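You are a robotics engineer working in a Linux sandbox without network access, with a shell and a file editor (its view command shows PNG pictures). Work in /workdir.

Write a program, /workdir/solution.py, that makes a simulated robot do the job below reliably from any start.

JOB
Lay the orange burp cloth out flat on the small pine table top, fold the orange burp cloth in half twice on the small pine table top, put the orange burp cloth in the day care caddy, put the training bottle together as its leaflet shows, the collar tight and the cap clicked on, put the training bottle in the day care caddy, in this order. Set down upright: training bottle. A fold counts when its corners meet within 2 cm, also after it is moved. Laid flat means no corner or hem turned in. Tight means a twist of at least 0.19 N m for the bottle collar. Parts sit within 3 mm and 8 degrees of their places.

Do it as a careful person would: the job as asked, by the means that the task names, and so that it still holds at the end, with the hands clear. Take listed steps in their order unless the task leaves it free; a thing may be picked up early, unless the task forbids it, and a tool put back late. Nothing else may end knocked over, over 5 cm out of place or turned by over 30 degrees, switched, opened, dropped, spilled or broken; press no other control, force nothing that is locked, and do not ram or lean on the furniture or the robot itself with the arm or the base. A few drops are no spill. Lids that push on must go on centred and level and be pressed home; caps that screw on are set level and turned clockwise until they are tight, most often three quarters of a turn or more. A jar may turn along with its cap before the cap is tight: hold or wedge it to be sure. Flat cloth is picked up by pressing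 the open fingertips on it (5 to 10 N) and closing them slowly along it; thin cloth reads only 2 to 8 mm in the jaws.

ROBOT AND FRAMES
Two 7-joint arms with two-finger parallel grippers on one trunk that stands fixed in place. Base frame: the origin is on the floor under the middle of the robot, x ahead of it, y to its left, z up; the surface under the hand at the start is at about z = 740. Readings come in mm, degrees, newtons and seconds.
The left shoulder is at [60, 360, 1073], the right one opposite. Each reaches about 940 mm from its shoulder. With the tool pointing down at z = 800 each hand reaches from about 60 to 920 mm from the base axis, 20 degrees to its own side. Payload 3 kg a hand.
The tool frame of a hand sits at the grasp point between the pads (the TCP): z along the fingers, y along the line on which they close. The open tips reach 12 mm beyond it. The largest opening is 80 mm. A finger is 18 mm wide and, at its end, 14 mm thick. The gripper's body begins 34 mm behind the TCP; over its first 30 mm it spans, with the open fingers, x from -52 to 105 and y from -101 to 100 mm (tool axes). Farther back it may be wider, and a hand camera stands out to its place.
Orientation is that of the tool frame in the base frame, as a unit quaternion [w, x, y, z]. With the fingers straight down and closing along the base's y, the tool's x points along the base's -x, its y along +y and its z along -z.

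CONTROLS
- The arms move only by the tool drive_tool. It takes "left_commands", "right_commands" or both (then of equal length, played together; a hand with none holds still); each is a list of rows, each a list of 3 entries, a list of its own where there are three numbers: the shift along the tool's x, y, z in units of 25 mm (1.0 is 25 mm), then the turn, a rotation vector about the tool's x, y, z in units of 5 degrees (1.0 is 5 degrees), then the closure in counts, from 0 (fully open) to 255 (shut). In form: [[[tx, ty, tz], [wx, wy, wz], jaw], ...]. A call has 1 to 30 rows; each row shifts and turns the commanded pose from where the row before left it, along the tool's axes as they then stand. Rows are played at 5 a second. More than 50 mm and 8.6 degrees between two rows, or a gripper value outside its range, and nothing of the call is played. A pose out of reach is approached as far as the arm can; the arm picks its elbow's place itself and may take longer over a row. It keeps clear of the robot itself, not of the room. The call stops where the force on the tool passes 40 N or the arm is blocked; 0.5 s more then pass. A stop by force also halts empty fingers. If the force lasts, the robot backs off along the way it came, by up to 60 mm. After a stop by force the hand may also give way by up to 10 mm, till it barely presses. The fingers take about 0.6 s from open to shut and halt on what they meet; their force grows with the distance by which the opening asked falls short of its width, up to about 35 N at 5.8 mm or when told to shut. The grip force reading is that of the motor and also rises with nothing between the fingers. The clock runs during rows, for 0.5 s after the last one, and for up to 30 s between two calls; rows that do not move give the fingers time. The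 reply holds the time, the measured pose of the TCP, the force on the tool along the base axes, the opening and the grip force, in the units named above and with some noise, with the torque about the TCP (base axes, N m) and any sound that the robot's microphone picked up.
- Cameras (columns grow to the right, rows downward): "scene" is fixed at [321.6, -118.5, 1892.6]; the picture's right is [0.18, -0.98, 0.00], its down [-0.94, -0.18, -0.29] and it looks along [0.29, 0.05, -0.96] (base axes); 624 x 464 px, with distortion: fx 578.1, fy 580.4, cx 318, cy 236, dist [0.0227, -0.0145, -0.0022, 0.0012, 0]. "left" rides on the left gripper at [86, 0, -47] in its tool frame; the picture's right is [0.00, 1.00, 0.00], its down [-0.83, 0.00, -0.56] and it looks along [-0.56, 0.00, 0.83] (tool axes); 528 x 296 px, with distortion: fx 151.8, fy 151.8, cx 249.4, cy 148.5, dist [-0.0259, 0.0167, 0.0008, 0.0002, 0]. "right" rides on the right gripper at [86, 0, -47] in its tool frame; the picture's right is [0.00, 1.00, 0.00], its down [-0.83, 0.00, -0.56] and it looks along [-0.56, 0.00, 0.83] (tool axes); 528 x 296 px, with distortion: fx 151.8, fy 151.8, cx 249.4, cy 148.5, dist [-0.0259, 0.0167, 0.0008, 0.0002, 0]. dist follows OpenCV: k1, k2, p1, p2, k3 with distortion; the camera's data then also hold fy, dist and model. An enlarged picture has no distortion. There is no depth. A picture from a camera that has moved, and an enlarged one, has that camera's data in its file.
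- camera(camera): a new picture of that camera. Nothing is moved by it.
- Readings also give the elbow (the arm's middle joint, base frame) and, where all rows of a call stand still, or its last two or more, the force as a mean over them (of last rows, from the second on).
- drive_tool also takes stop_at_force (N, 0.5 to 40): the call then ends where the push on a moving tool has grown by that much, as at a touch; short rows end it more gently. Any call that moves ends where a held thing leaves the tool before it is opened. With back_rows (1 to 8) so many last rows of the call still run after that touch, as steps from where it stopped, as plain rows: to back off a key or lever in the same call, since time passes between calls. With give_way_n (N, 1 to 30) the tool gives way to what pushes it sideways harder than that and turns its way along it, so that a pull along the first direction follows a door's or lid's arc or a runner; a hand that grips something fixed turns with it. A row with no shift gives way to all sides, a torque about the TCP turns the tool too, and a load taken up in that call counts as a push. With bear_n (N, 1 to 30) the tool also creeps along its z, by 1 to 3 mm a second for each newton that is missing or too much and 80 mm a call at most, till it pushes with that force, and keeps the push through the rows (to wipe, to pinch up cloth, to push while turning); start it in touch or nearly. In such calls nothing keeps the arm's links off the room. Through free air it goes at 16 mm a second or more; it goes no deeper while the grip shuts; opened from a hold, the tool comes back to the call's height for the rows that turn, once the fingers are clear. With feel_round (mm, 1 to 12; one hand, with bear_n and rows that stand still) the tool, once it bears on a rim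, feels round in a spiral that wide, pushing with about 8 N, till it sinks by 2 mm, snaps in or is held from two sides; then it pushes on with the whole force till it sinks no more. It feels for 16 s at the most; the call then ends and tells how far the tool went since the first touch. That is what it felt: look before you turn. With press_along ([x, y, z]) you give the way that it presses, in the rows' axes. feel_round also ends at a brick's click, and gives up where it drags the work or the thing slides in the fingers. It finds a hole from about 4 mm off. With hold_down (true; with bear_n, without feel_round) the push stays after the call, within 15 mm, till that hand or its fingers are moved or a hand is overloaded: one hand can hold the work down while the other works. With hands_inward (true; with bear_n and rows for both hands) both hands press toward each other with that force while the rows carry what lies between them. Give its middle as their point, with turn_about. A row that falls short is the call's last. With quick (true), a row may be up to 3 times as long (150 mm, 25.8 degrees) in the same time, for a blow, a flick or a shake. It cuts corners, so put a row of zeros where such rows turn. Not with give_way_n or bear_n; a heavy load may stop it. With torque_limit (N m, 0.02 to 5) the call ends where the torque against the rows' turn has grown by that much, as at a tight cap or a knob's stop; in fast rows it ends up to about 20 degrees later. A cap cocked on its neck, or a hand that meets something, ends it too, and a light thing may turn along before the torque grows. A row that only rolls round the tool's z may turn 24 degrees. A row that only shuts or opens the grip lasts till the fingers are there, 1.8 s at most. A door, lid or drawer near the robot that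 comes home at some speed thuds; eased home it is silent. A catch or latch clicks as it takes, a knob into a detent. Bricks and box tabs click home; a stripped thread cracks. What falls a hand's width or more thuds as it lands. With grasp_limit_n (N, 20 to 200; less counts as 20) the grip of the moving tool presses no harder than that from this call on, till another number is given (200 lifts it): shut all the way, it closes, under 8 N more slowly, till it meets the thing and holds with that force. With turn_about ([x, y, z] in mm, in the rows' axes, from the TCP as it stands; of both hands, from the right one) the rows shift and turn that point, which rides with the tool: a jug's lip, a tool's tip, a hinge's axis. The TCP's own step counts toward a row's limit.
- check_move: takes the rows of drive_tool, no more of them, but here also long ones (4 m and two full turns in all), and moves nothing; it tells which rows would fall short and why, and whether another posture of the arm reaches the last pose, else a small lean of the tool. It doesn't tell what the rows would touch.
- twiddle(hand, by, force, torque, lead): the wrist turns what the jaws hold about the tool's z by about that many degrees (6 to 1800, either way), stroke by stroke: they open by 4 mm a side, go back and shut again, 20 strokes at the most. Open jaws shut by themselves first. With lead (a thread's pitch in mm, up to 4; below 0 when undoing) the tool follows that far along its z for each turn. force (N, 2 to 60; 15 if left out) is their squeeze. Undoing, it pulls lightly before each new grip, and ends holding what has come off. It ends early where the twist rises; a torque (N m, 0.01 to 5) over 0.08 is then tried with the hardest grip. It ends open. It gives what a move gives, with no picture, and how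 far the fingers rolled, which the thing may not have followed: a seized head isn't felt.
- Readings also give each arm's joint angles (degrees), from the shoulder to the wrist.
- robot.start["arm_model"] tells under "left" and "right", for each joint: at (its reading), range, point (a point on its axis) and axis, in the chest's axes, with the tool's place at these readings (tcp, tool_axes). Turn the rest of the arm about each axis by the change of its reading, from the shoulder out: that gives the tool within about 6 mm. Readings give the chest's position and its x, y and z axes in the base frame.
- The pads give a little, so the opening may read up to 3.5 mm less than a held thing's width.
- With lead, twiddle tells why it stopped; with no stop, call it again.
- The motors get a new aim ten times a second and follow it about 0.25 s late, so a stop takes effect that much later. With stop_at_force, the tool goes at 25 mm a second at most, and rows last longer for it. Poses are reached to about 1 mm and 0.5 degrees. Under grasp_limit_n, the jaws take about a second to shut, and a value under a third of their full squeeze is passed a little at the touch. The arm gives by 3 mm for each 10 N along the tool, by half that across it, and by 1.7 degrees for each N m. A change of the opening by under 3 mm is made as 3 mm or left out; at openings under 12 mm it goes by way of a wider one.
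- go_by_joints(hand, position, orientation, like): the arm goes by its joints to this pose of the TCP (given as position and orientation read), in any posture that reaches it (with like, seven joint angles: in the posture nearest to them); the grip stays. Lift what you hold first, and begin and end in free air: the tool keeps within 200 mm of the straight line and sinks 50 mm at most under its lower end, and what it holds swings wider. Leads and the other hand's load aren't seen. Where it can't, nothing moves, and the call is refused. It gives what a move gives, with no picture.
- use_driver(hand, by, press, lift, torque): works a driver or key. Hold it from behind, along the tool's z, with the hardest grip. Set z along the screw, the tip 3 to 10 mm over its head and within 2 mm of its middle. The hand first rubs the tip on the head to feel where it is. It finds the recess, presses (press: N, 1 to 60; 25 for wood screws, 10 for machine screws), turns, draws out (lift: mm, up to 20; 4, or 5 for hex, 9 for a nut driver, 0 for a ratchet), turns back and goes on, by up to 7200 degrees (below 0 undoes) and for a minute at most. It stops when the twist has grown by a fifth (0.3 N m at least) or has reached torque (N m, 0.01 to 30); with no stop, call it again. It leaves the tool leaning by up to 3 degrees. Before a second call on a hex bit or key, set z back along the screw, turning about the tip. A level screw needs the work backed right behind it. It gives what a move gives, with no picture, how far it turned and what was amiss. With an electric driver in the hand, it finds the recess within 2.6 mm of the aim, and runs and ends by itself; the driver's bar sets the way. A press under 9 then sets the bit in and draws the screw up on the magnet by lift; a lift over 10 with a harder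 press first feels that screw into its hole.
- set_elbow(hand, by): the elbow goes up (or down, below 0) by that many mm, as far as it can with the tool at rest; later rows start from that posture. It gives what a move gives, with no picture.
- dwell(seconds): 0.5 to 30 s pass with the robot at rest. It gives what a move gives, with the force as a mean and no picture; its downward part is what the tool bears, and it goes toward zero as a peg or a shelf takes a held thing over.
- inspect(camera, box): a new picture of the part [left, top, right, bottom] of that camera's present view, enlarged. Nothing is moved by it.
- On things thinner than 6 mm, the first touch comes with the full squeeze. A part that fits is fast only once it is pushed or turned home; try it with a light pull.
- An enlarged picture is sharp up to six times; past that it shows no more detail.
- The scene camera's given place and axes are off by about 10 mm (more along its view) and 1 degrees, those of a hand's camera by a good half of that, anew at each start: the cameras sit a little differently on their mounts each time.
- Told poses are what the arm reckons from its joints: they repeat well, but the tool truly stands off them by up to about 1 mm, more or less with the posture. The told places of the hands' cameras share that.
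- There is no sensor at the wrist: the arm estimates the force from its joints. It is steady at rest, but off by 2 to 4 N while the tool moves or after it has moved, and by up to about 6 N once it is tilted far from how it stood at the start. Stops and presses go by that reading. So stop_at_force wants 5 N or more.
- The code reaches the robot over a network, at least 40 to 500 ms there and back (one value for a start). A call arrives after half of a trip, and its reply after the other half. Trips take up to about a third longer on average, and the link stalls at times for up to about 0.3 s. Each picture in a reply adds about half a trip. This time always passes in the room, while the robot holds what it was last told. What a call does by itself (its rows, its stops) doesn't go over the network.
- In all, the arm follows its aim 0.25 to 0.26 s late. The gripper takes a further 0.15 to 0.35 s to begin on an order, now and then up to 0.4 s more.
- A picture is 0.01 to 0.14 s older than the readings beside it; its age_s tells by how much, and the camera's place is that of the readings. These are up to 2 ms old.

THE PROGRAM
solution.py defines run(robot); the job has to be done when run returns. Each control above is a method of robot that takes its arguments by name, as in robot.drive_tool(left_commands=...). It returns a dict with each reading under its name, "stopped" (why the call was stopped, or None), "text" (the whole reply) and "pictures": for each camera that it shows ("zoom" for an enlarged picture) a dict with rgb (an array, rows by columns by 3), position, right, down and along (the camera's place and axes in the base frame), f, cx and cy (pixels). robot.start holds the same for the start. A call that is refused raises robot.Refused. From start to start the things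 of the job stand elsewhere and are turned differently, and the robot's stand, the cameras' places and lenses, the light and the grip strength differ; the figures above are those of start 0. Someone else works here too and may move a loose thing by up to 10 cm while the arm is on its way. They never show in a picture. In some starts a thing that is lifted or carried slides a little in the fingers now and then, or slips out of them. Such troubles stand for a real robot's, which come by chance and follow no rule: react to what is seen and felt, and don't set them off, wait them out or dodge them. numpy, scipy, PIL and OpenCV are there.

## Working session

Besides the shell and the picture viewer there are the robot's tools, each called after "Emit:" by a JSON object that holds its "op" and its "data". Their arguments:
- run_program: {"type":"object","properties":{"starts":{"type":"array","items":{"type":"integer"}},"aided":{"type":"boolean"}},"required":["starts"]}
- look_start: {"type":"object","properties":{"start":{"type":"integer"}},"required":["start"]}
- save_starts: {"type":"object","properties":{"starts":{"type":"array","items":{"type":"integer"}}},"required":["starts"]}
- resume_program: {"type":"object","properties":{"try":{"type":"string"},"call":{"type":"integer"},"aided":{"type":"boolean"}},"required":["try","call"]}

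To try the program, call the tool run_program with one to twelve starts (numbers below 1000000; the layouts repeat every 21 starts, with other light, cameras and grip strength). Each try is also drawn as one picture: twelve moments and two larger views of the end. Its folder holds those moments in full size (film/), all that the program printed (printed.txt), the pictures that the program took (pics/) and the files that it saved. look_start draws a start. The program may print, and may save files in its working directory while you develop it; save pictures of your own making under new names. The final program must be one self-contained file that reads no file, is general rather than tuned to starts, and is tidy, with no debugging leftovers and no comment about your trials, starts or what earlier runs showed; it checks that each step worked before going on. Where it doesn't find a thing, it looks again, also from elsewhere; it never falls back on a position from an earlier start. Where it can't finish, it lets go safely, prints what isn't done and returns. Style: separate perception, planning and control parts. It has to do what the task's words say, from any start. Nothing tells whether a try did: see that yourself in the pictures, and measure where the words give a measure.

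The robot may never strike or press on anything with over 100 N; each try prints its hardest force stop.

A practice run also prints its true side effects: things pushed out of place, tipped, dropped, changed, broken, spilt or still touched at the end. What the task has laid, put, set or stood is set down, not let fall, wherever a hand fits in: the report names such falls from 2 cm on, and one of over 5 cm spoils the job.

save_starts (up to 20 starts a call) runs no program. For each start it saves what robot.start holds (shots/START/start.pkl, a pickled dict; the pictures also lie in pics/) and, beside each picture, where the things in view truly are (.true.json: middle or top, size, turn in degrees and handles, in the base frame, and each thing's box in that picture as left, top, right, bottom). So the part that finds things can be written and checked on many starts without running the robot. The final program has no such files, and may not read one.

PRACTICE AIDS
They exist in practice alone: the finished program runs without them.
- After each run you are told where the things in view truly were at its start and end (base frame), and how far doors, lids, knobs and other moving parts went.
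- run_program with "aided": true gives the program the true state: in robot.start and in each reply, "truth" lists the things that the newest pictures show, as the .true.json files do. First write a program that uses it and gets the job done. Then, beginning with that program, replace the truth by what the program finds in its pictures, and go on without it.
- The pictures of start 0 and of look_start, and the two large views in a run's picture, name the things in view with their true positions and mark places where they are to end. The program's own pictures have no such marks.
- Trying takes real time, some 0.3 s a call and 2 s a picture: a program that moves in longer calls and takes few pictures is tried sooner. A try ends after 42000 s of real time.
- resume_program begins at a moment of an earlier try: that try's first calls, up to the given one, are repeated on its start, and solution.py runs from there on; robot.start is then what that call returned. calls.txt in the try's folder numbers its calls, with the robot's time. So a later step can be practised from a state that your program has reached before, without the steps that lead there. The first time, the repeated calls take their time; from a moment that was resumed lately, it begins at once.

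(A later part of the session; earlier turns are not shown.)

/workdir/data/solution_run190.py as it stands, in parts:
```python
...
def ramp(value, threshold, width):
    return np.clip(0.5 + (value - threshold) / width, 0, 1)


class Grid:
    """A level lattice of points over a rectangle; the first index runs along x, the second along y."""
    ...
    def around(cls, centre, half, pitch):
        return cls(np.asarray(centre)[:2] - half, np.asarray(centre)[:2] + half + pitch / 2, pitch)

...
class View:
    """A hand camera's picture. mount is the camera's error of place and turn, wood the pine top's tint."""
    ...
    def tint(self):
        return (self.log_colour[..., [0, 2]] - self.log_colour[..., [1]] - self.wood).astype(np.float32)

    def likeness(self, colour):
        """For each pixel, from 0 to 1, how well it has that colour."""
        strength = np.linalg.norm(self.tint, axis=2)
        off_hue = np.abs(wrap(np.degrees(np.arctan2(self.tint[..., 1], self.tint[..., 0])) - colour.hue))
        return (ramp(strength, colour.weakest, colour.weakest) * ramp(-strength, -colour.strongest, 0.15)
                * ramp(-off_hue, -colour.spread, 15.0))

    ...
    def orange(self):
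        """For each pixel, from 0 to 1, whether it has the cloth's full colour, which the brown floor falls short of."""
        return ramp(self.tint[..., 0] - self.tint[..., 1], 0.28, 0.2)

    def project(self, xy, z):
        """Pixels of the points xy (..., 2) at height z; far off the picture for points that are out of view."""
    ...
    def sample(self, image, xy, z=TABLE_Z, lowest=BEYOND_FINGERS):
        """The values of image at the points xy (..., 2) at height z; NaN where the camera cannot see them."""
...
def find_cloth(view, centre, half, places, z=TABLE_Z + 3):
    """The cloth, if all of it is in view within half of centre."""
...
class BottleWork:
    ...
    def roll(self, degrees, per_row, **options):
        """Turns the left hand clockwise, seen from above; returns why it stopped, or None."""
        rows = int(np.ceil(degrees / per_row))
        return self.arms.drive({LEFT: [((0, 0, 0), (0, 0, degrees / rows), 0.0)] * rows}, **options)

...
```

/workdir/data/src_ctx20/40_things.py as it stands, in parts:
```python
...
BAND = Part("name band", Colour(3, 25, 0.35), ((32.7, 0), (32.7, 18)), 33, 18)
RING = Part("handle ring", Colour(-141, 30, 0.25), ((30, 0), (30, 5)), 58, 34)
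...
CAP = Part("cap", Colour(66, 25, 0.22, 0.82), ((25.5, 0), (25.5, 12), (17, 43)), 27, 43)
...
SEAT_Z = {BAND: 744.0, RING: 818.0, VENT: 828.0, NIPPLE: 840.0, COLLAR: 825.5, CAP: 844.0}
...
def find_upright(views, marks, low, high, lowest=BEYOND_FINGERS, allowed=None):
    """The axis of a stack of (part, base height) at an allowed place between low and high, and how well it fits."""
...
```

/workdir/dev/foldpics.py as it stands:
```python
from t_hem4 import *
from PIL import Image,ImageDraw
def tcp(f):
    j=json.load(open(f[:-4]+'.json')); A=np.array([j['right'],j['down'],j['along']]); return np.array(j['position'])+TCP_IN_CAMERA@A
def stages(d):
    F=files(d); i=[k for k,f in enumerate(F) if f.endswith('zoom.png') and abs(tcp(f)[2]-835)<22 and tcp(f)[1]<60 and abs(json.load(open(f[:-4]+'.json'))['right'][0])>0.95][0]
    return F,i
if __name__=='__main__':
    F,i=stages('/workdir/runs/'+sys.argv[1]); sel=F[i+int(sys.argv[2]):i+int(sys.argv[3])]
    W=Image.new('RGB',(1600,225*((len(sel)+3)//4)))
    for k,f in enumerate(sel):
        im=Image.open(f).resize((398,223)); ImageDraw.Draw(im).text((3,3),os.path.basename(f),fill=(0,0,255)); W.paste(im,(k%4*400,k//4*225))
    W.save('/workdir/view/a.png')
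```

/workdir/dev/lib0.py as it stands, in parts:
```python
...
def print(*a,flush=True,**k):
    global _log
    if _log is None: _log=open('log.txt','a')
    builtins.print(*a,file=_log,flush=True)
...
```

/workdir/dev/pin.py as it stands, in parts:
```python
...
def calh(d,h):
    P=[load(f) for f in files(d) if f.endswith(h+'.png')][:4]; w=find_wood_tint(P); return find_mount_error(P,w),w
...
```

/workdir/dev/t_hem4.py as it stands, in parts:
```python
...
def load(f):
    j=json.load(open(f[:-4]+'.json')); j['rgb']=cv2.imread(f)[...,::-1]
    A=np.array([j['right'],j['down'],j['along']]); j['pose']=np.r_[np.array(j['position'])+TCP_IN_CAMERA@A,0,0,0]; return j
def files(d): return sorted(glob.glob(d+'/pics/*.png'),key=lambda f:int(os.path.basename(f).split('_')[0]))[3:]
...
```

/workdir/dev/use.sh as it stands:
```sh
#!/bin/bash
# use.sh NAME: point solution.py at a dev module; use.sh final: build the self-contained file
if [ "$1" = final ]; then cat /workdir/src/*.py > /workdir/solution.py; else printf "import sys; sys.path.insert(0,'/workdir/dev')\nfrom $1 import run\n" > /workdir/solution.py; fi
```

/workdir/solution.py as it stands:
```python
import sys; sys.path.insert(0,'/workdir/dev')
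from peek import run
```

View /workdir/view/a.png

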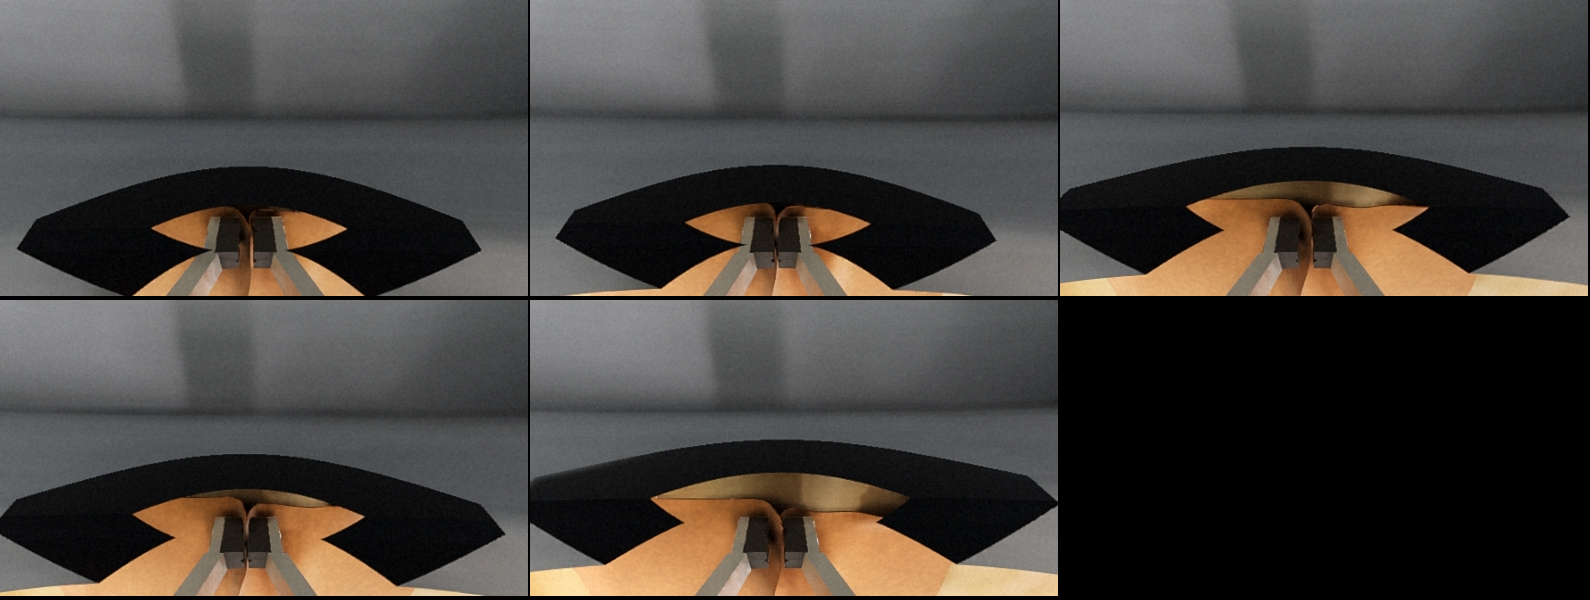

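```bash
cd /workdir; sed -n 160,182p runs/191_start376/calls.txt | tr '\n' ';'; cat dev/rel.py dev/q.py; sed -n 1,60p dev/wrap.py
```

```text
160 225.4 s drive_tool;161 228.0 s drive_tool;162 230.7 s drive_tool;163 231.9 s drive_tool;164 240.9 s drive_tool;165 242.2 s drive_tool;166 243.7 s drive_tool;167 245.0 s drive_tool;168 245.1 s camera;169 245.2 s camera;170 246.8 s drive_tool;171 249.3 s drive_tool;172 252.1 s drive_tool;173 253.1 s drive_tool;174 254.5 s drive_tool;175 257.1 s drive_tool;176 258.6 s drive_tool;177 264.1 s drive_tool;178 265.9 s drive_tool;179 266.9 s drive_tool;180 268.5 s drive_tool;181 269.5 s drive_tool;182 272.8 s drive_tool;from wrap import *
import wrap
from PIL import Image
def run(robot):
    q=pop(); R=setup(robot); st=Station(R); a=st.arms; a.asked_opening[RIGHT]=0.0; P=[]
    def pic(cam='right'):
        P.append(Image.fromarray(R.camera(camera=cam)['pictures'][cam]['rgb'])); res(len(P),a.pose(cam)[:3],a.opening(cam),cloth_truth())
    p=a.pose(RIGHT); goal=p[:3]+tool_axes(p)@[0,0,TIP]
    try: exec(q['do'],dict(globals(),st=st,a=a,R=R,pic=pic,P=P,goal=goal))
    finally:
        W=Image.new('RGB',(1600,300*((len(P)+2)//3)))
        for i,im in enumerate(P): W.paste(im,(i%3*530,i//3*300))
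        W.save('/workdir/view/a.png')
import sys,json
a=sys.argv[1:]; json.dump([dict(run=a[i],tag=a[i+1],do=a[i+2]) for i in range(0,len(a),3)],open('/workdir/dev/queue.json','w'))
"""dev wrapper: logging, truth checks, step selection"""
from devlib import *
import cv2,traceback
K=build(); globals().update({k:v for k,v in K.__dict__.items() if not k.startswith('__')})
NM=dict(zip(PARTS,['training bottle','name band','handle ring','air vent','bottle nipple','bottle collar','travel cap']))
R=None
def fmt(a):
    if isinstance(a,np.ndarray) and a.size>24: return '.'
    if isinstance(a,np.ndarray): return np.array2string(a,precision=1,suppress_small=True).replace('\n','')
    if isinstance(a,(float,np.floating)): return '%.2f'%a
    if isinstance(a,(tuple,list)): return '('+' '.join(map(fmt,a))+')'
    if isinstance(a,Part): return a.name
    if isinstance(a,Lie): return 'Lie%s t%d b%d'%(fmt(a.foot),a.tilt,a.toward)
    if isinstance(a,Box): return 'Box%s%s%.1f'%(fmt(a.centre),fmt(a.size),a.yaw)
    if isinstance(a,Cloth): return '%.3f %s %s'%(a.area/CLOTH_SIZE.prod(),fmt(a.box),str(a.corners.round().astype(int).tolist()).replace(' ',''))
    if isinstance(a,(str,int,bool,np.bool_)) or a is None: return str(a)
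    return '.'
def log(*a):
    t=' '.join(x for x in map(fmt,a) if x not in('.','(.)','(. .)')); print('#',t,file=R.f,flush=True); print(R.n,t,file=open('steps.log','a'))
def trace(owner,name,after=None,enter=False):
    fn=getattr(owner,name)
    def w(*a,**k):
        if enter: log('>',name,*a)
        try: r=fn(*a,**k)
        except Trouble as e: log('!',name,*a,str(e)); raise
        log(name,*a,'->',r,*([after(r,*a,**k)] if after else [])); return r
    setattr(owner,name,w)
def true_part(p):
    t=R.truth.get(NM[p]); return t and (np.array(t['centre'][:2]),t['foot_top_z'][0],t['tilt'])
def part_err(r,views,m,*_,**k):
    t=true_part(m[0][0]); return t and ('err',r[0]-t[0],'tz',t[1],'tilt',t[2])
def cloth_truth(*a):
    t=R.truth.get('orange burp cloth')
    if not t: return ''
    C=np.array(t['own_corners']); d=lambda i,j:int(round(np.linalg.norm(C[i]-C[j])))
    return 'TRUE %s top %d %s gaps %s'%(str(C.round().astype(int).tolist()).replace(' ',''),t['top_z'],t['lies_open'],[d(0,1),d(3,2)]+[max(d(i,j) for i in range(4) for j in range(i))])
def setup(robot):
    global R
    R=Proxy(robot)
    trace(K,'find_upright',part_err); trace(K,'find_handles',lambda *a:(R.truth.get('handle ring',{}).get('yaw'),R.truth.get('bottle collar',{}).get('foot_top_z')))
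    fc=Arms.can_follow
    def cf(s,h,t): r=fc(s,h,t); log('can_follow',h,len(t),r); return r
    Arms.can_follow=cf
    for n in('find_table','find_caddy','find_leaflet','plan_parking','plan_bench','plan_low_carry','find_hem','find_halves'): trace(K,n)
    trace(K,'find_patch'); trace(K,'find_lie',lambda r,v,p,*a:('mid',r[0].on_axis(p.height/2),'true',str({k:v for k,v in R.truth.get(NM.get(p,'training bottle'),{}).items() if k in('centre','tilt')})))
    trace(K,'find_cloth',cloth_truth); trace(K,'find_front_edge',lambda *a:('true',R.truth['small pine table top']['top'][0]-360.))
    for c in (BottleWork,getattr(K,'ClothWork',None)):
        for n in list(vars(c)) if c else []:
            if not n.startswith('_') and callable(getattr(c,n)) and n not in('look_at_bottle','handles_on','look','check_fold','lies_flat','slide','measure_overhang','scoop_at_edge','fold'): trace(c,n)
    trace(Station,'let_go',enter=True)
    return R
def keep(st,tag):
    pickle.dump(dict(cal=st.eyes.calibration,scene=st.scene.__dict__|{'places':{p.name:v for p,v in st.scene.places.items()},'fitted':[p.name for p in st.scene.fitted],**{k:getattr(st.scene,k).__dict__ for k in('table','caddy','leaflet')}},asked=st.arms.asked_opening,n=R.n),open(f'state_{tag}.pk','wb')); log('KEEP',tag,R.n)
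def restore(st,f):
    d=pickle.load(open(f,'rb')); s=d['scene']; st.eyes.calibration=d['cal']; st.arms.asked_opening=d['asked']
    s.pop('stack_top',0); s.setdefault('cloth_on_table',any(t in f for t in('cleared','flat','fold'))); st.scene=Scene(**{**s,'fitted':tuple(p for p in PARTS if p.name in s.get('fitted',())),'places':{p:s['places'][p.name] for p in (*PARTS,WHOLE) if p.name in s['places']},**{k:Box(**s[k]) for k in('table','caddy','leaflet')}})
def pop():
    q=json.load(open('/workdir/dev/queue.json')); json.dump(q[1:],open('/workdir/dev/queue.json','w')); return q[0]
def res(*a):
    print(os.path.basename(os.getcwd())[:3],*[fmt(x) if not isinstance(x,(dict,)) else x for x in a],file=open('/workdir/dev/results.txt','a'))
```

```bash
cd /workdir; dev/use.sh rel; python dev/q.py x x "
a.asked_opening[LEFT]=0.0
res(a.opening(LEFT),a.opening(RIGHT),a.readings['left_force'],a.readings['right_force'],a.readings['left_grasp_force'],a.pose(LEFT),a.pose(RIGHT))
pic('left'); P0={h:a.pose(h) for h in (LEFT,RIGHT)}
for dx,dz,s in ((0,10,5.),(0,60,14.),(0,135,14.),(-130,135,14.),(-130,118,14.),(-80,98,14.),(30,30,14.),(70,11,14.)):
    with suppress(Dropped): a.try_move({h:[shifted(p,dx=dx,dz=dz)] for h,p in P0.items()},step=s)
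    pic('left')
"
```

```text
(no output)
```

Emit:
{"op": "resume_program", "data": {"try": "191_start376", "call": 168, "aided": true}}

```text
start 376: the program ran to its end; ended at 261 s after 17 calls; force stops 0; side effects: burp cloth is still touched; picture: runs/192_start376/film.png
truly, at the start (base frame, mm): orange burp cloth middle [588.0, -47.0, 751.0], its own corners [[495.0, -147.0, 741.0], [732.0, -209.0, 746.0], [683.0, 58.0, 741.0], [444.0, 117.0, 743.0]], 60% lying open; small pine table top top [710.0, -83.0, 740.0], turned 90.0 degrees; day caddy top [570.0, -395.0, 744.0], turned -90.0 degrees; training bottle middle [528.0, 190.0, 789.0], turned -166.0 degrees; name band middle [654.0, 95.0, 749.0], turned 82.0 degrees; handle ring middle [398.0, 199.0, 757.0], turned -121.0 degrees; air vent middle [493.0, 342.0, 751.0], turned -48.0 degrees; bottle nipple middle [623.0, 209.0, 758.0], turned -128.0 degrees; bottle collar middle [608.0, 298.0, 752.0], turned 83.0 degrees; travel cap middle [765.0, 359.0, 761.0], turned 167.0 degrees; day care caddy middle [570.0, -395.0, 770.0], turned -90.0 degrees; lemon bar middle [500.0, 483.0, 754.0], turned -89.0 degrees; chocolate chip blondie middle [610.0, 483.0, 754.0], turned -93.0 degrees; small baking sheet middle [555.0, 520.0, 746.0], turned -90.0 degrees; fudge brownie middle [500.0, 558.0, 754.0], turned -87.0 degrees; raspberry bar middle [610.0, 558.0, 754.0], turned -91.0 degrees
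truly, at the end (base frame, mm): orange burp cloth middle [557.0, -63.0, 744.0], its own corners [[492.0, -248.0, 741.0], [496.0, -257.0, 741.0], [490.0, 120.0, 741.0], [522.0, 124.0, 741.0]], 49% lying open; small pine table top top [710.0, -83.0, 740.0], turned 90.0 degrees; training bottle middle [703.0, 260.0, 789.0], turned -164.0 degrees; name band middle [534.0, 181.0, 749.0], turned 85.0 degrees; handle ring middle [394.0, 211.0, 757.0], turned -119.0 degrees; air vent middle [493.0, 342.0, 751.0], turned -48.0 degrees; bottle nipple middle [623.0, 209.0, 758.0], turned -128.0 degrees; bottle collar middle [608.0, 298.0, 752.0], turned 83.0 degrees; travel cap middle [765.0, 359.0, 761.0], turned 167.0 degrees; day care caddy middle [570.0, -395.0, 770.0], turned -90.0 degrees; bottle leaflet middle [945.0, -7.0, 873.0], turned -91.0 degrees; chocolate chip blondie middle [610.0, 483.0, 754.0], turned -93.0 degrees; lemon bar middle [500.0, 483.0, 754.0], turned -89.0 degrees; small baking sheet middle [555.0, 520.0, 746.0], turned -90.0 degrees
```

```bash
cd /workdir; tail -10 dev/results.txt | cut -c1-260
```

```text
192 7.90 2.10 (-0.80 0.70 10.90) (-0.30 1.30 13.00) 4.60 [536.9 102.7 753.8 -89.8  -0.4   0.2] [ 538.8 -233.3  755.7   90.3   -0.1   15.4]
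192 1 [536.9 102.7 753.8] 7.90 TRUE [[427,-252,741],[658,-258,741],[659,121,741],[433,120,742]] top 767 0.87 gaps [231, 226, 440]
192 2 [536.4 103.1 758.5] 2.20 TRUE [[421,-248,741],[656,-257,741],[656,122,741],[457,124,744]] top 765 0.83 gaps [235, 199, 438]
192 3 [537.  102.7 813.7] 2.20 TRUE [[450,-245,741],[634,-256,741],[637,119,741],[479,123,741]] top 818 0.64 gaps [184, 158, 409]
192 4 [536.8 103.  888.4] 2.20 TRUE [[527,-244,759],[546,-255,756],[553,118,757],[514,116,787]] top 893 0.14 gaps [22, 49, 374]
192 5 [406.6 102.2 888.7] 2.20 TRUE [[400,-245,758],[416,-256,755],[418,118,757],[385,117,788]] top 893 0.13 gaps [20, 45, 376]
192 6 [406.8 102.6 872.1] 2.20 TRUE [[399,-244,743],[414,-254,741],[428,118,742],[386,113,768]] top 876 0.16 gaps [18, 50, 372]
192 7 [457.3 102.6 851.4] 2.20 TRUE [[410,-246,741],[414,-254,741],[422,122,741],[435,122,755]] top 855 0.22 gaps [9, 19, 377]
192 8 [567.3 102.9 783.3] 2.20 TRUE [[460,-247,741],[464,-256,741],[458,119,741],[489,123,741]] top 787 0.44 gaps [10, 31, 380]
192 9 [606.5 103.1 764.9] 2.20 TRUE [[492,-248,741],[496,-257,741],[490,120,741],[522,124,741]] top 769 0.49 gaps [10, 32, 382]
```

View /workdir/view/a.png

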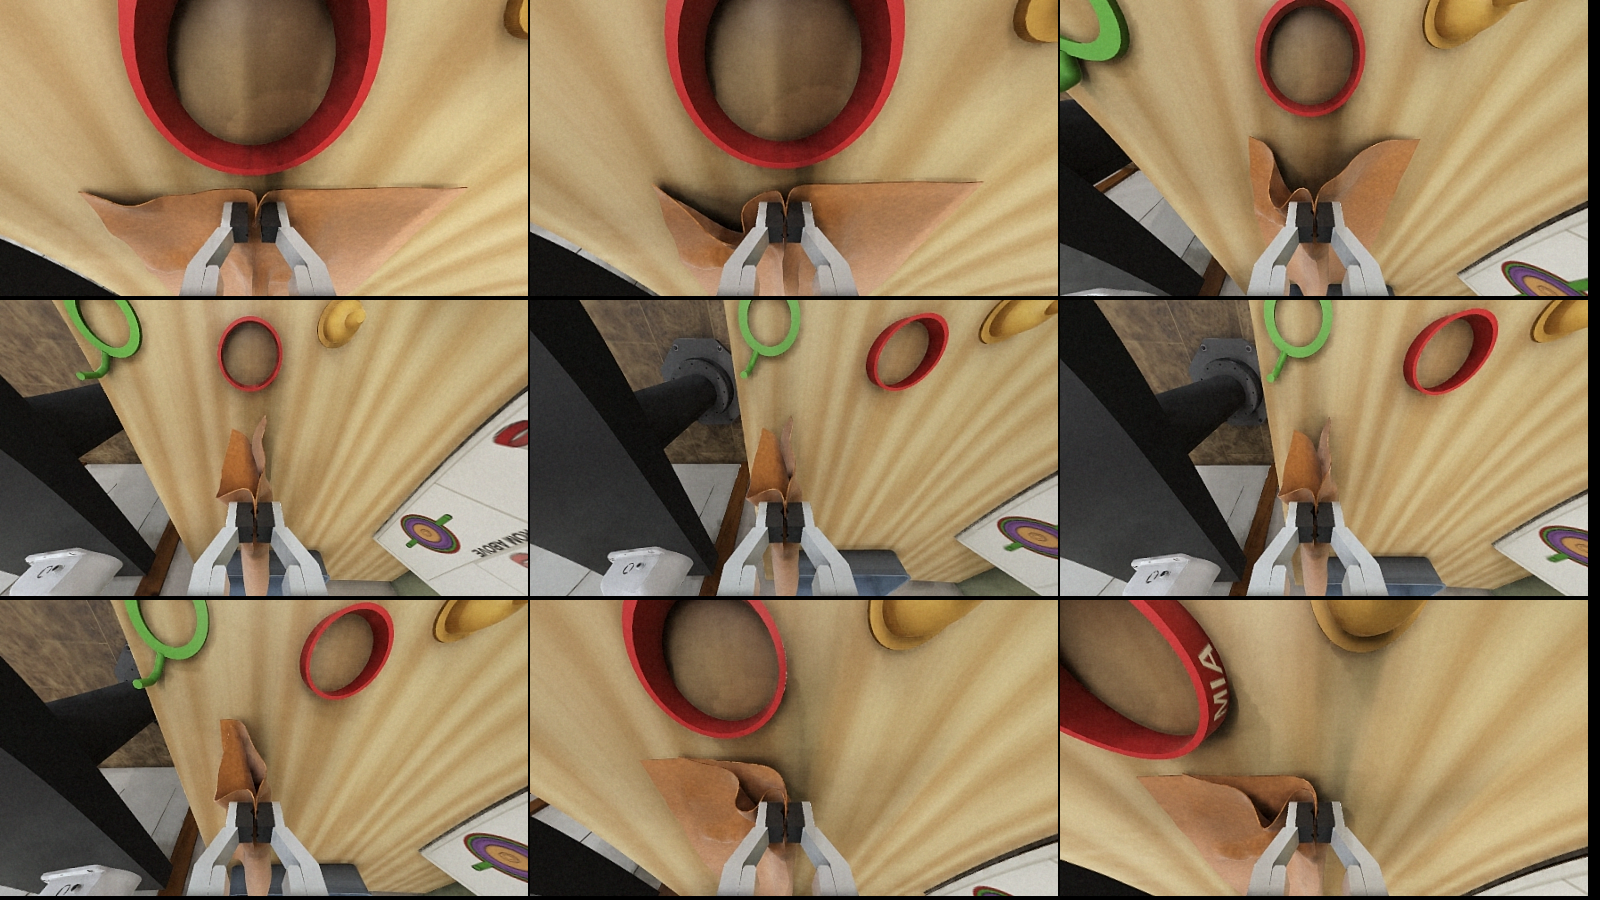

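```bash
cd /workdir/dev; cat > /tmp/t.py <<'E'
from pin import *
d='/workdir/runs/191_start387'; F=files(d); c=calh(d,'left'); W=Image.new('RGB',(1590,900))
for k,f in enumerate(F[-2:]):
    v=View(load(f),*c); at=np.array([594.,-9]); marks=[(m,SEAT_Z[m]) for m in (BAND,RING)]
    axis,s0=find_upright([v],marks,at-20,at+21); seen,s=find_upright([v],[(CAP,SEAT_Z[CAP])],axis-12,axis+13); print(f,axis,s0,seen,s)
    W.paste(Image.open(f),(0,k*300)); W.paste(Image.fromarray((v.likeness(CAP.colour)*255).astype(np.uint8)),(530,k*300))
    px=v.project(at,880.).astype(int); print(v.tint[px[1],px[0]],CAP.colour,c)
d='/workdir/runs/191_start385'; F=files(d); c=cal(d); v=View(load(F[-1]),*c); print(c)
W.paste(Image.open(F[-1]),(0,600)); W.paste(Image.fromarray((v.cloth*255).astype(np.uint8)),(530,600)); W.paste(Image.fromarray(np.clip(v.redness*700+60,0,255).astype(np.uint8)),(1060,600))
print(v.sample(v.redness,np.array([[[526.,y] for y in range(-215,-165,3)]]),743.).round(2)); print(v.sample(v.orange,np.array([[[526.,y] for y in range(-215,-165,3)]]),743.).round(2))
W.save('/workdir/view/a.png')
E
PYTHONPATH=. python /tmp/t.py; grep -n "def find_upright" -B22 -A26 ../src/40_things.py; grep -n "^CAP\|^SEAT_Z\|^NIPPLE" -A1 ../src/*.py
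```

```text
154-    return fit_box(views, images, start, outline, CADDY_RIM_Z, 56.0, 24.0)
155-
156-
157-def find_leaflet(views, table):
158-    """The footprint of the standing leaflet, from its lower front edge."""
159-    start = Box(table.centre + [200.0, 0.0], LEAFLET_SIZE)
160-    outline = sides(((-1, 0), -0.98, 0.98), ((0, 1), -0.95, -0.8), ((0, -1), -0.95, -0.8))
161-    return fit_box(views, [view.likeness(PAPER) for view in views], start, outline, TABLE_Z, 160.0, 21.0)
162-
163-
164-def outline_match(view, image, part, places, base_z, margin, lowest=BEYOND_FINGERS):
165-    """How well image draws the outline of a part that stands at base_z, for each of its places (..., 2)."""
166-    radii, heights = np.array(part.profile, float).T
167-    drop = view.centre[2] - base_z
168-    gains = drop / np.maximum(drop - heights, 1.0)
169-    normals = heading(np.arange(0.0, 360.0, 15.0)).T
170-    offsets = places - view.centre[:2]
171-    outermost = (gains * ((offsets @ normals.T)[..., None] + radii)).argmax(-1)
172-    rim = view.centre[:2] + gains[outermost, None] * (offsets[..., None, :] + radii[outermost, None] * normals)
173-    return edge_contrast(view, image, rim, normals, base_z, margin, lowest)
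174-
175-
176:def find_upright(views, marks, low, high, lowest=BEYOND_FINGERS, allowed=None):
177-    """The axis of a stack of (part, base height) at an allowed place between low and high, and how well it fits."""
178-    layers = [(view, view.likeness(part.colour), part, z) for view in views for part, z in marks]
179-    grid = Grid(low, high, 4.0)
180-    for margin in (4.0, 1.5):
181-        middle = grid.xy.mean((0, 1))
182-        scores = [outline_match(view, blurred(view, image, middle, z, 0.6 * margin), part, grid.xy, z, margin, lowest)
183-                  for view, image, part, z in layers]
184-        scores = mean_of_seen(np.array(scores), (len(layers) + 1) // 2, axis=0)
185-        place, score = grid.best(np.where(allowed(grid.xy), scores, np.nan) if allowed else scores)
186-        grid = Grid.around(place, 5.0, 0.25)
187-    return place, np.nan_to_num(score)
188-
189-
190-def find_handles(views, place, base_z=TABLE_Z):
191-    """The direction of the ring's handles, as a bearing."""
192-    angles, scores = np.arange(0.0, 180.0, 2.0), []
193-    for view in views:
194-        image = blurred(view, view.likeness(RING.colour), place, base_z, 1.5)
195-        scores += [view.sample(image, place + radius * heading(angles).T, base_z + height)
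196-                   for radius, height in ((36, 4), (-36, 4), (42, 6), (-42, 6))]
197-    return angles[np.nan_to_num(scores).sum(0).argmax()]
198-
199-
200-@dataclass
201-class Lie:
202-    """How a part rests: the middle of its foot, and the tilt of its axis from upright toward a bearing."""
../src/40_things.py:30:NIPPLE = Part("nipple", Colour(-70, 18, 0.19),
../src/40_things.py-31-              ((20.5, 0), (20.5, 2.5), (16.5, 2.6), (15, 11), (11, 18), (5.4, 23), (5.7, 34)), 21, 37)
--
../src/40_things.py:33:CAP = Part("cap", Colour(66, 25, 0.22, 0.82), ((25.5, 0), (25.5, 12), (17, 43)), 27, 43)
../src/40_things.py-34-PARTS = (BOTTLE, BAND, RING, VENT, NIPPLE, COLLAR, CAP)
../src/40_things.py:35:SEAT_Z = {BAND: 744.0, RING: 818.0, VENT: 828.0, NIPPLE: 840.0, COLLAR: 825.5, CAP: 844.0}
../src/40_things.py-36-WHOLE = Part("training bottle", BOTTLE.colour, ((32, 0), (33, 22), (30, 83), (26, 116), (17, 147)), 58, 147)Traceback (most recent call last):
  File "/tmp/t.py", line 1, in <module>
    from pin import *
  File "/workdir/dev/pin.py", line 1, in <module>
    from foldpics import *
  File "/workdir/dev/foldpics.py", line 1, in <module>
    from t_hem4 import *
  File "/workdir/dev/t_hem4.py", line 1, in <module>
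    from devlib import *; import cv2
                          ^^^^^^^^^^
ModuleNotFoundError: No module named 'cv2'
```

View /workdir/view/a.png

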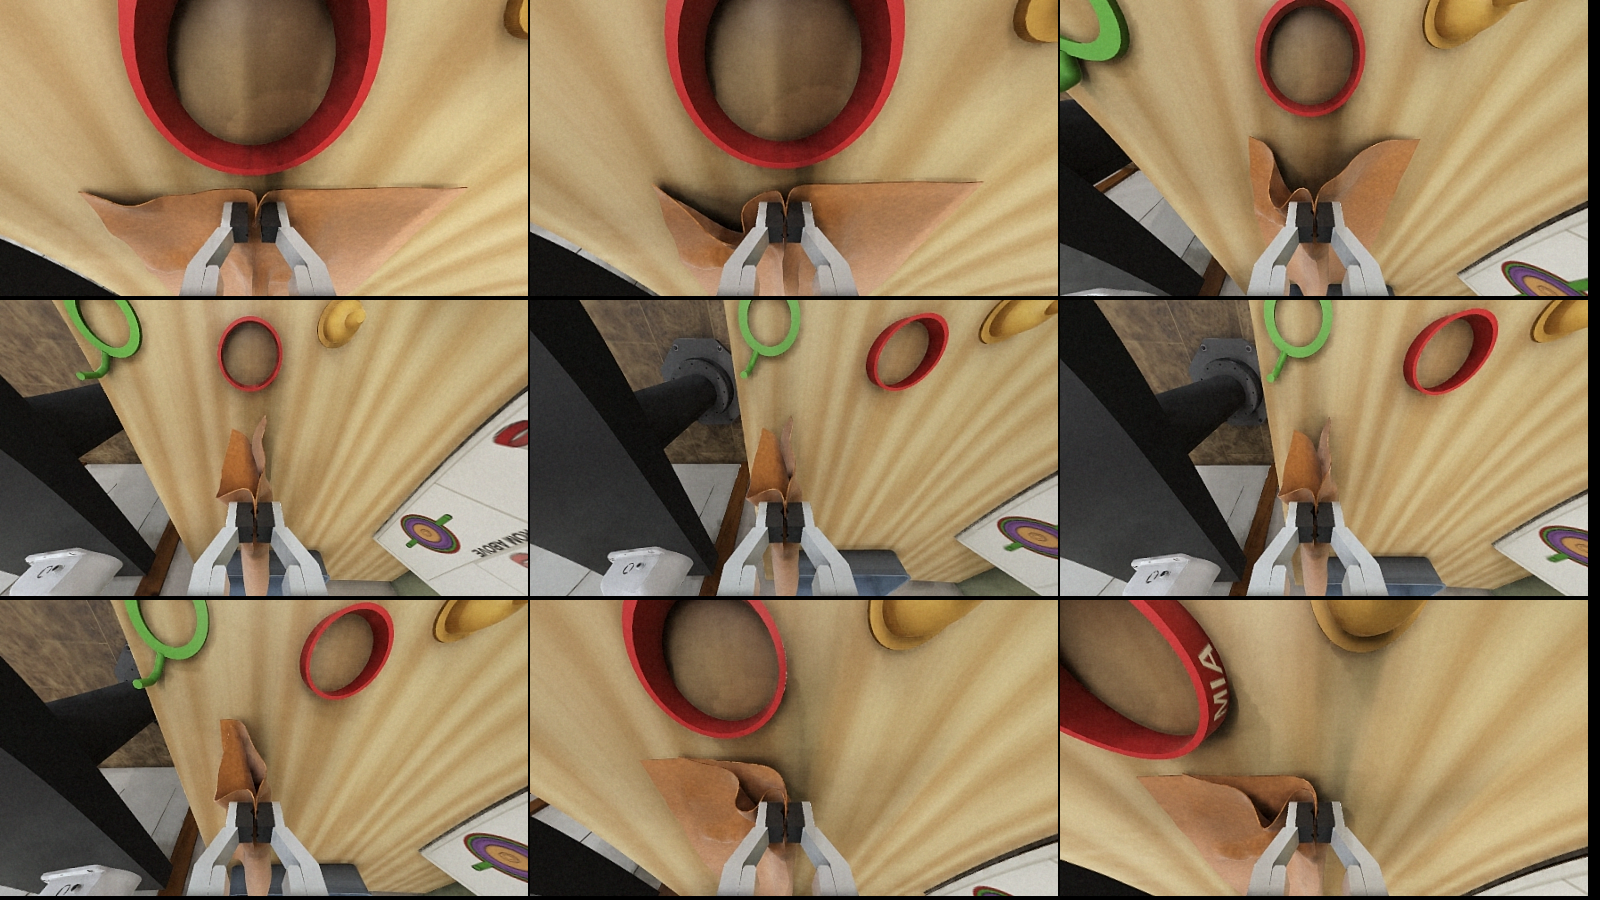

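```bash
cd /workdir/dev; cp /tmp/t.py t_false.py; python t_false.py
```

```text
/workdir/runs/191_start387/pics/605_zoom.png [595.   -7.8] 0.33995313445727027 [593.2  -1. ] 0.33359471956888836
[0.2 0.4] Colour(hue=66, spread=25, weakest=0.22, strongest=0.82) (array([ 2.4, -3.6,  3.8,  0.6,  0.6, -0.3]), array([ 0.1, -0.3], dtype=float32))
/workdir/runs/191_start387/pics/608_zoom.png [594.5  -7.5] 0.34775880972544354 [589.   -5.2] 0.3545514742533366
[0.2 0.4] Colour(hue=66, spread=25, weakest=0.22, strongest=0.82) (array([ 2.4, -3.6,  3.8,  0.6,  0.6, -0.3]), array([ 0.1, -0.3], dtype=float32))
(array([-2.6, -5.4, 10.1,  0.4, -0.4, -0.4]), array([ 0.2, -0.4], dtype=float32))
[[0.  0.  0.  0.  0.1 0.  0.1 0.1 0.1 0.1 0.1 0.1 0.1 0.1 0.1 0.1 0.1]]
[[0.  0.  0.  0.  0.  0.  0.  0.1 0.  0.1 1.  1.  1.  1.  1.  1.  1. ]]
```

View /workdir/view/a.png

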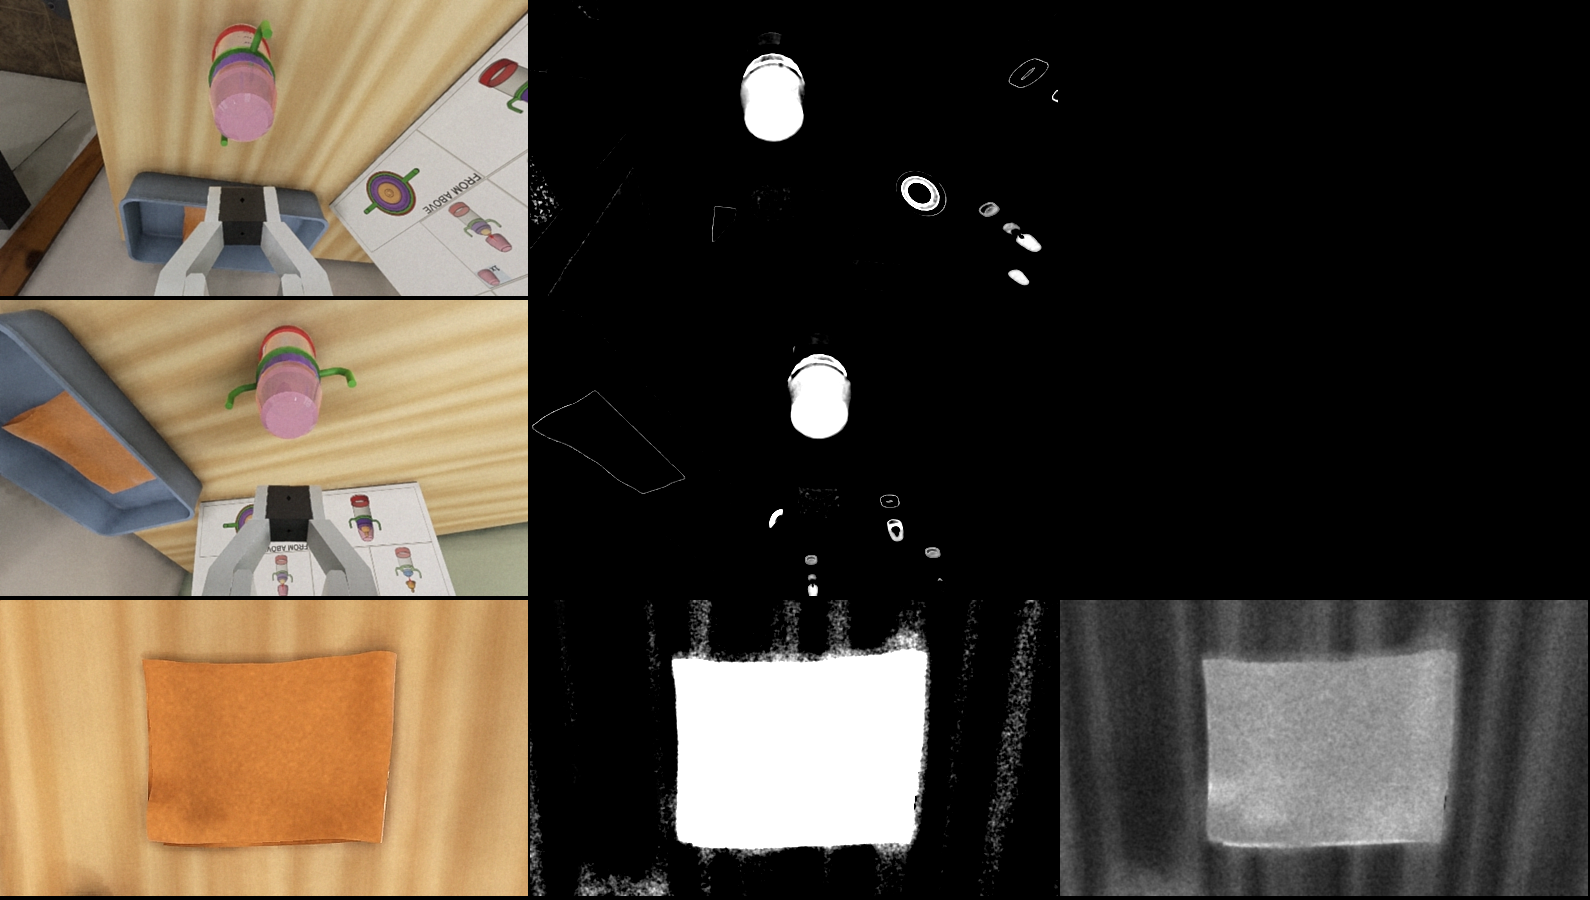

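```bash
cd /workdir/dev; cat > t_grain.py <<'E'
from pin import *
def newmask(v):
    grain=(1-v.orange)*ramp(-v.tint[...,1],0.0,0.06)*ramp(-v.redness,-0.11,0.04)
    return v.cloth*(1-grain)
def one(d):
    F=files(d); out=[]
    try: c=cal(d)
    except Exception: return out
    for f in F:
        if not f.endswith('zoom.png'): continue
        p=tcp(f)
        if p[2]<925: continue
        v=View(load(f),*c)
        if v.centre[1]>40 or v.centre[2]<1010: continue
        if v.orange.mean()<0.08: continue
        z=750. if v.centre[1]<-300 else 743.; half=np.array([270,270.])
        a=find_cloth(v,v.centre[:2],half,{},z); m=newmask(v); v.__dict__['cloth']=m; b=find_cloth(v,v.centre[:2],half,{},z)
        if a is None and b is None: continue
        out.append((f,c,a and (a.area,a.corners,a.box.size,a.outline),b and (b.area,b.corners,b.box.size,b.outline)))
    return out
if __name__=='__main__':
    from multiprocessing import Pool
    R=sum(Pool(4).map(one,sorted(glob.glob('/workdir/runs/18[56]_*')+glob.glob('/workdir/runs/19[01]_*')+glob.glob('/workdir/runs/17[0-9]_*'))),[]); pickle.dump(R,open('/tmp/G.pkl','wb'))
    print(len(R),'old none',sum(r[2] is None for r in R),'new none',sum(r[3] is None for r in R)); B=[r for r in R if r[2] and r[3]]
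    da=np.array([r[3][0]/r[2][0]-1 for r in B]); dc=np.array([np.abs(r[3][1]-r[2][1]).max() for r in B]); np.set_printoptions(precision=4)
    print(np.percentile(da,[0,1,10,50,100]),np.percentile(dc,[50,90,99,100]))
    W=Image.new('RGB',(1590,900))
    for k,i in enumerate(np.argsort(-dc)[:9]):
        f,c,a,b=B[i]; v=View(load(f),*c); im=np.ascontiguousarray(v.rgb.astype(np.uint8)); print(f,dc[i],da[i])
        for o,col in((a,(0,0,255)),(b,(0,160,0))):
            cv2.polylines(im,[v.project(o[3],743.).round().astype(np.int32)],True,col,1)
            for p in v.project(o[1],743.): cv2.circle(im,tuple(int(x) for x in p),4,col,1)
        W.paste(Image.fromarray(im),(k%3*530,k//3*300))
    W.save('/workdir/view/a.png')
E
timeout 570 python t_grain.py
```

```text
1146 old none 3 new none 0
[-0.0458 -0.0289 -0.0154 -0.0087  0.    ] [ 1.    2.    5.58 30.  ]
/workdir/runs/191_start383/pics/319_zoom.png 30.0 -0.022339091465844896
/workdir/runs/173_start318/pics/330_zoom.png 27.0 -0.0344320882390291
/workdir/runs/173_start318/pics/348_zoom.png 21.0 -0.03418125439434638
/workdir/runs/174_start341/pics/206_zoom.png 15.0 -0.016357891431487248
/workdir/runs/191_start385/pics/274_zoom.png 14.0 -0.044162689650260045
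/workdir/runs/172_start323/pics/347_zoom.png 14.0 -0.0056024353240984315
/workdir/runs/173_start318/pics/152_zoom.png 10.0 -0.011271807164735637
/workdir/runs/186_start362/pics/214_zoom.png 9.0 -0.007829301408283196
/workdir/runs/191_start384/pics/067_zoom.png 9.0 -0.03052047144387804
```

View /workdir/view/a.png

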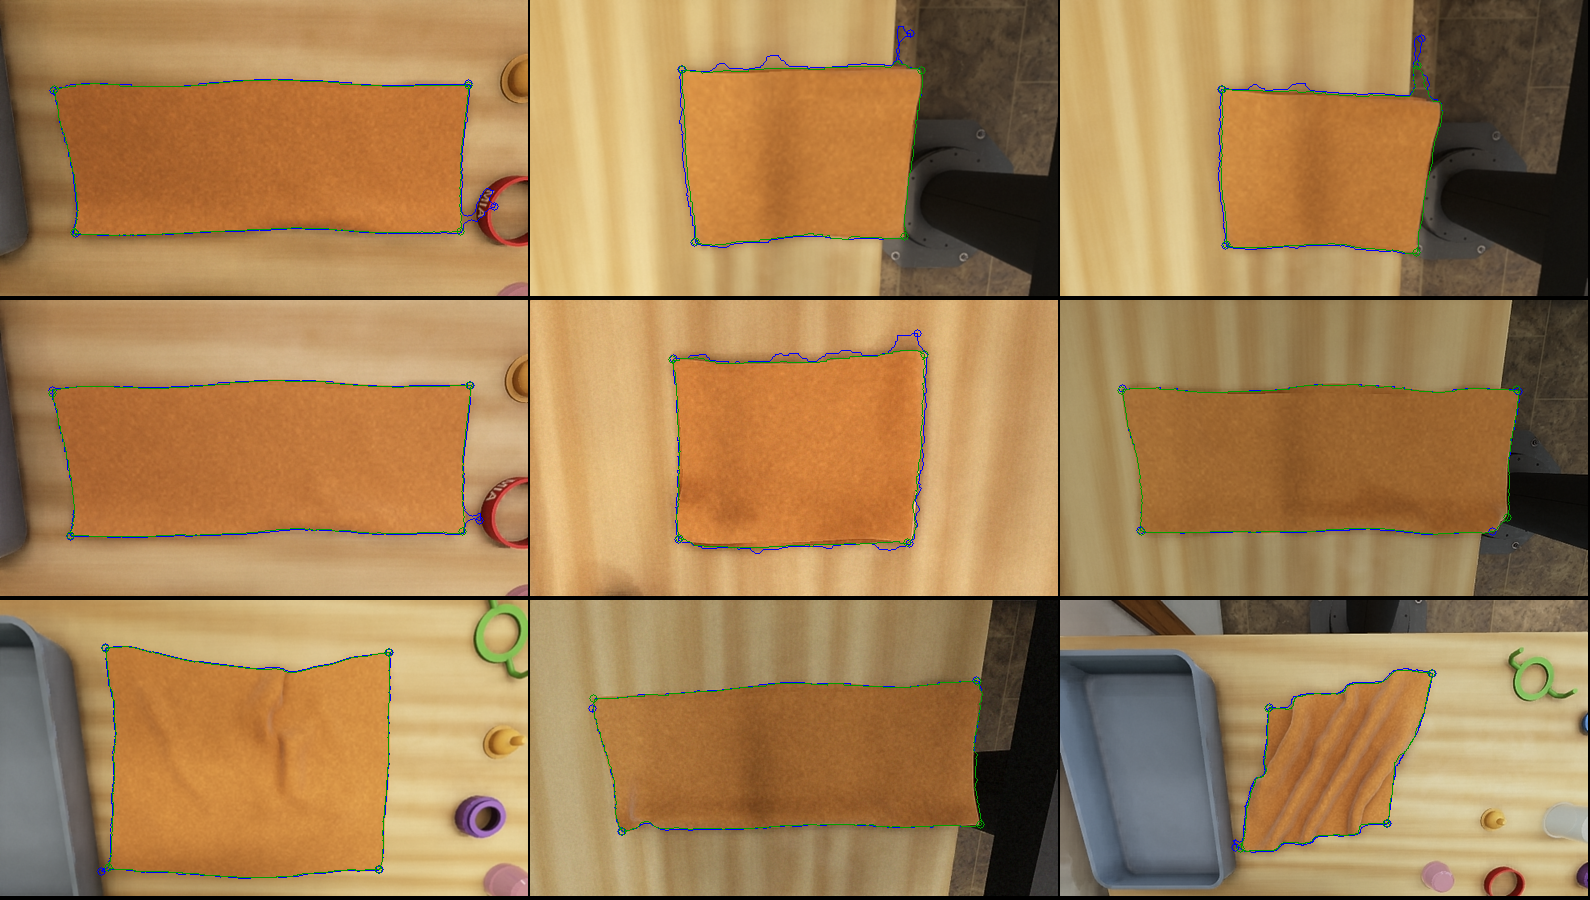

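```bash
cd /workdir/dev; cat > t_grain2.py <<'E'
from t_grain import *
def one(d):
    F=files(d); out=[]
    try: C={h:calh(d,h) for h in('left','right')}
    except Exception: return out
    for f in F:
        if f.endswith('zoom.png'): continue
        h='left' if f.endswith('left.png') else 'right'; p=tcp(f); v=View(load(f),*C[h])
        if abs(p[2]-HOVER_Z)<4: g=Grid.around(p,90.,3.); kind='hover'
        elif abs(v.centre[2]-1180)<15 and h=='right': g=Grid.around(v.centre,300.,3.); kind='rough'
        else: continue
        a=v.sample(v.cloth,g.xy,743.); b=v.sample(newmask(v),g.xy,743.)
        out.append((ndimage.binary_opening((a>.7)&(b<.5)).sum()*9,kind,f,C[h]))
    return out
if __name__=='__main__':
    from multiprocessing import Pool
    np.set_printoptions(precision=4)
    B=[r for r in pickle.load(open('/tmp/G.pkl','rb')) if r[2] and r[3] and r[2][0]>0.95*CLOTH_SIZE.prod()]
    S=lambda c:np.r_[np.linalg.norm(np.roll(c,-1,0)-c,axis=1),np.linalg.norm(c[:2]-c[2:],axis=1)]
    print(len(B),np.percentile([r[3][0]/r[2][0]-1 for r in B],[5,50,95]),np.mean([S(r[3][1])-S(r[2][1]) for r in B],0))
    R=sum(Pool(4).map(one,sorted(glob.glob('/workdir/runs/18[56]_*')+glob.glob('/workdir/runs/19[01]_*')+glob.glob('/workdir/runs/17[0-9]_*'))),[])
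    W=Image.new('RGB',(1590,1200)); k=0
    for kind in('hover','rough'):
        Q=sorted([r for r in R if r[1]==kind],key=lambda r:-r[0]); print(kind,len(Q),[int(r[0]) for r in Q[:25]])
        for r in Q[:2]:
            v=View(load(r[2]),*r[3]); print(r[2])
            for j,im in enumerate((v.rgb,v.cloth*255,newmask(v)*255)): W.paste(Image.fromarray(im.astype(np.uint8)),(j*530,k*300))
            k+=1
    W.save('/workdir/view/a.png')
E
timeout 570 python t_grain2.py; grep -h "press_cap_home" -B1 ../runs/*/steps.log | tail -4; ls ../runs/185_start333
```

```text
195 [-0.0113 -0.008  -0.0044] [-0.6133 -0.6476 -1.1138 -0.9133 -0.9948 -1.2815]
hover 1134 [585, 288, 279, 243, 171, 126, 126, 117, 117, 108, 108, 72, 72, 72, 45, 45, 45, 45, 45, 45, 45, 45, 0, 0, 0]
/workdir/runs/190_start374/pics/211_left.png
/workdir/runs/190_start374/pics/123_left.png
rough 169 [459, 369, 351, 324, 243, 171, 171, 162, 135, 108, 90, 90, 72, 45, 45, 45, 45, 45, 45, 45, 45, 0, 0, 0, 0]
/workdir/runs/190_start374/pics/202_right.png
/workdir/runs/174_start343/pics/119_right.png
640 press_cap_home -> None
--
101 put_on_seat cap -> True
109 press_cap_home -> None
calls.log
calls.txt
film
film.png
moves.pk
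pics
printed.txt
solution.py
state_cleared.pk
state_flat.pk
state_fold1.pk
state_fold2.pk
state_packed.pk
steps.log
```

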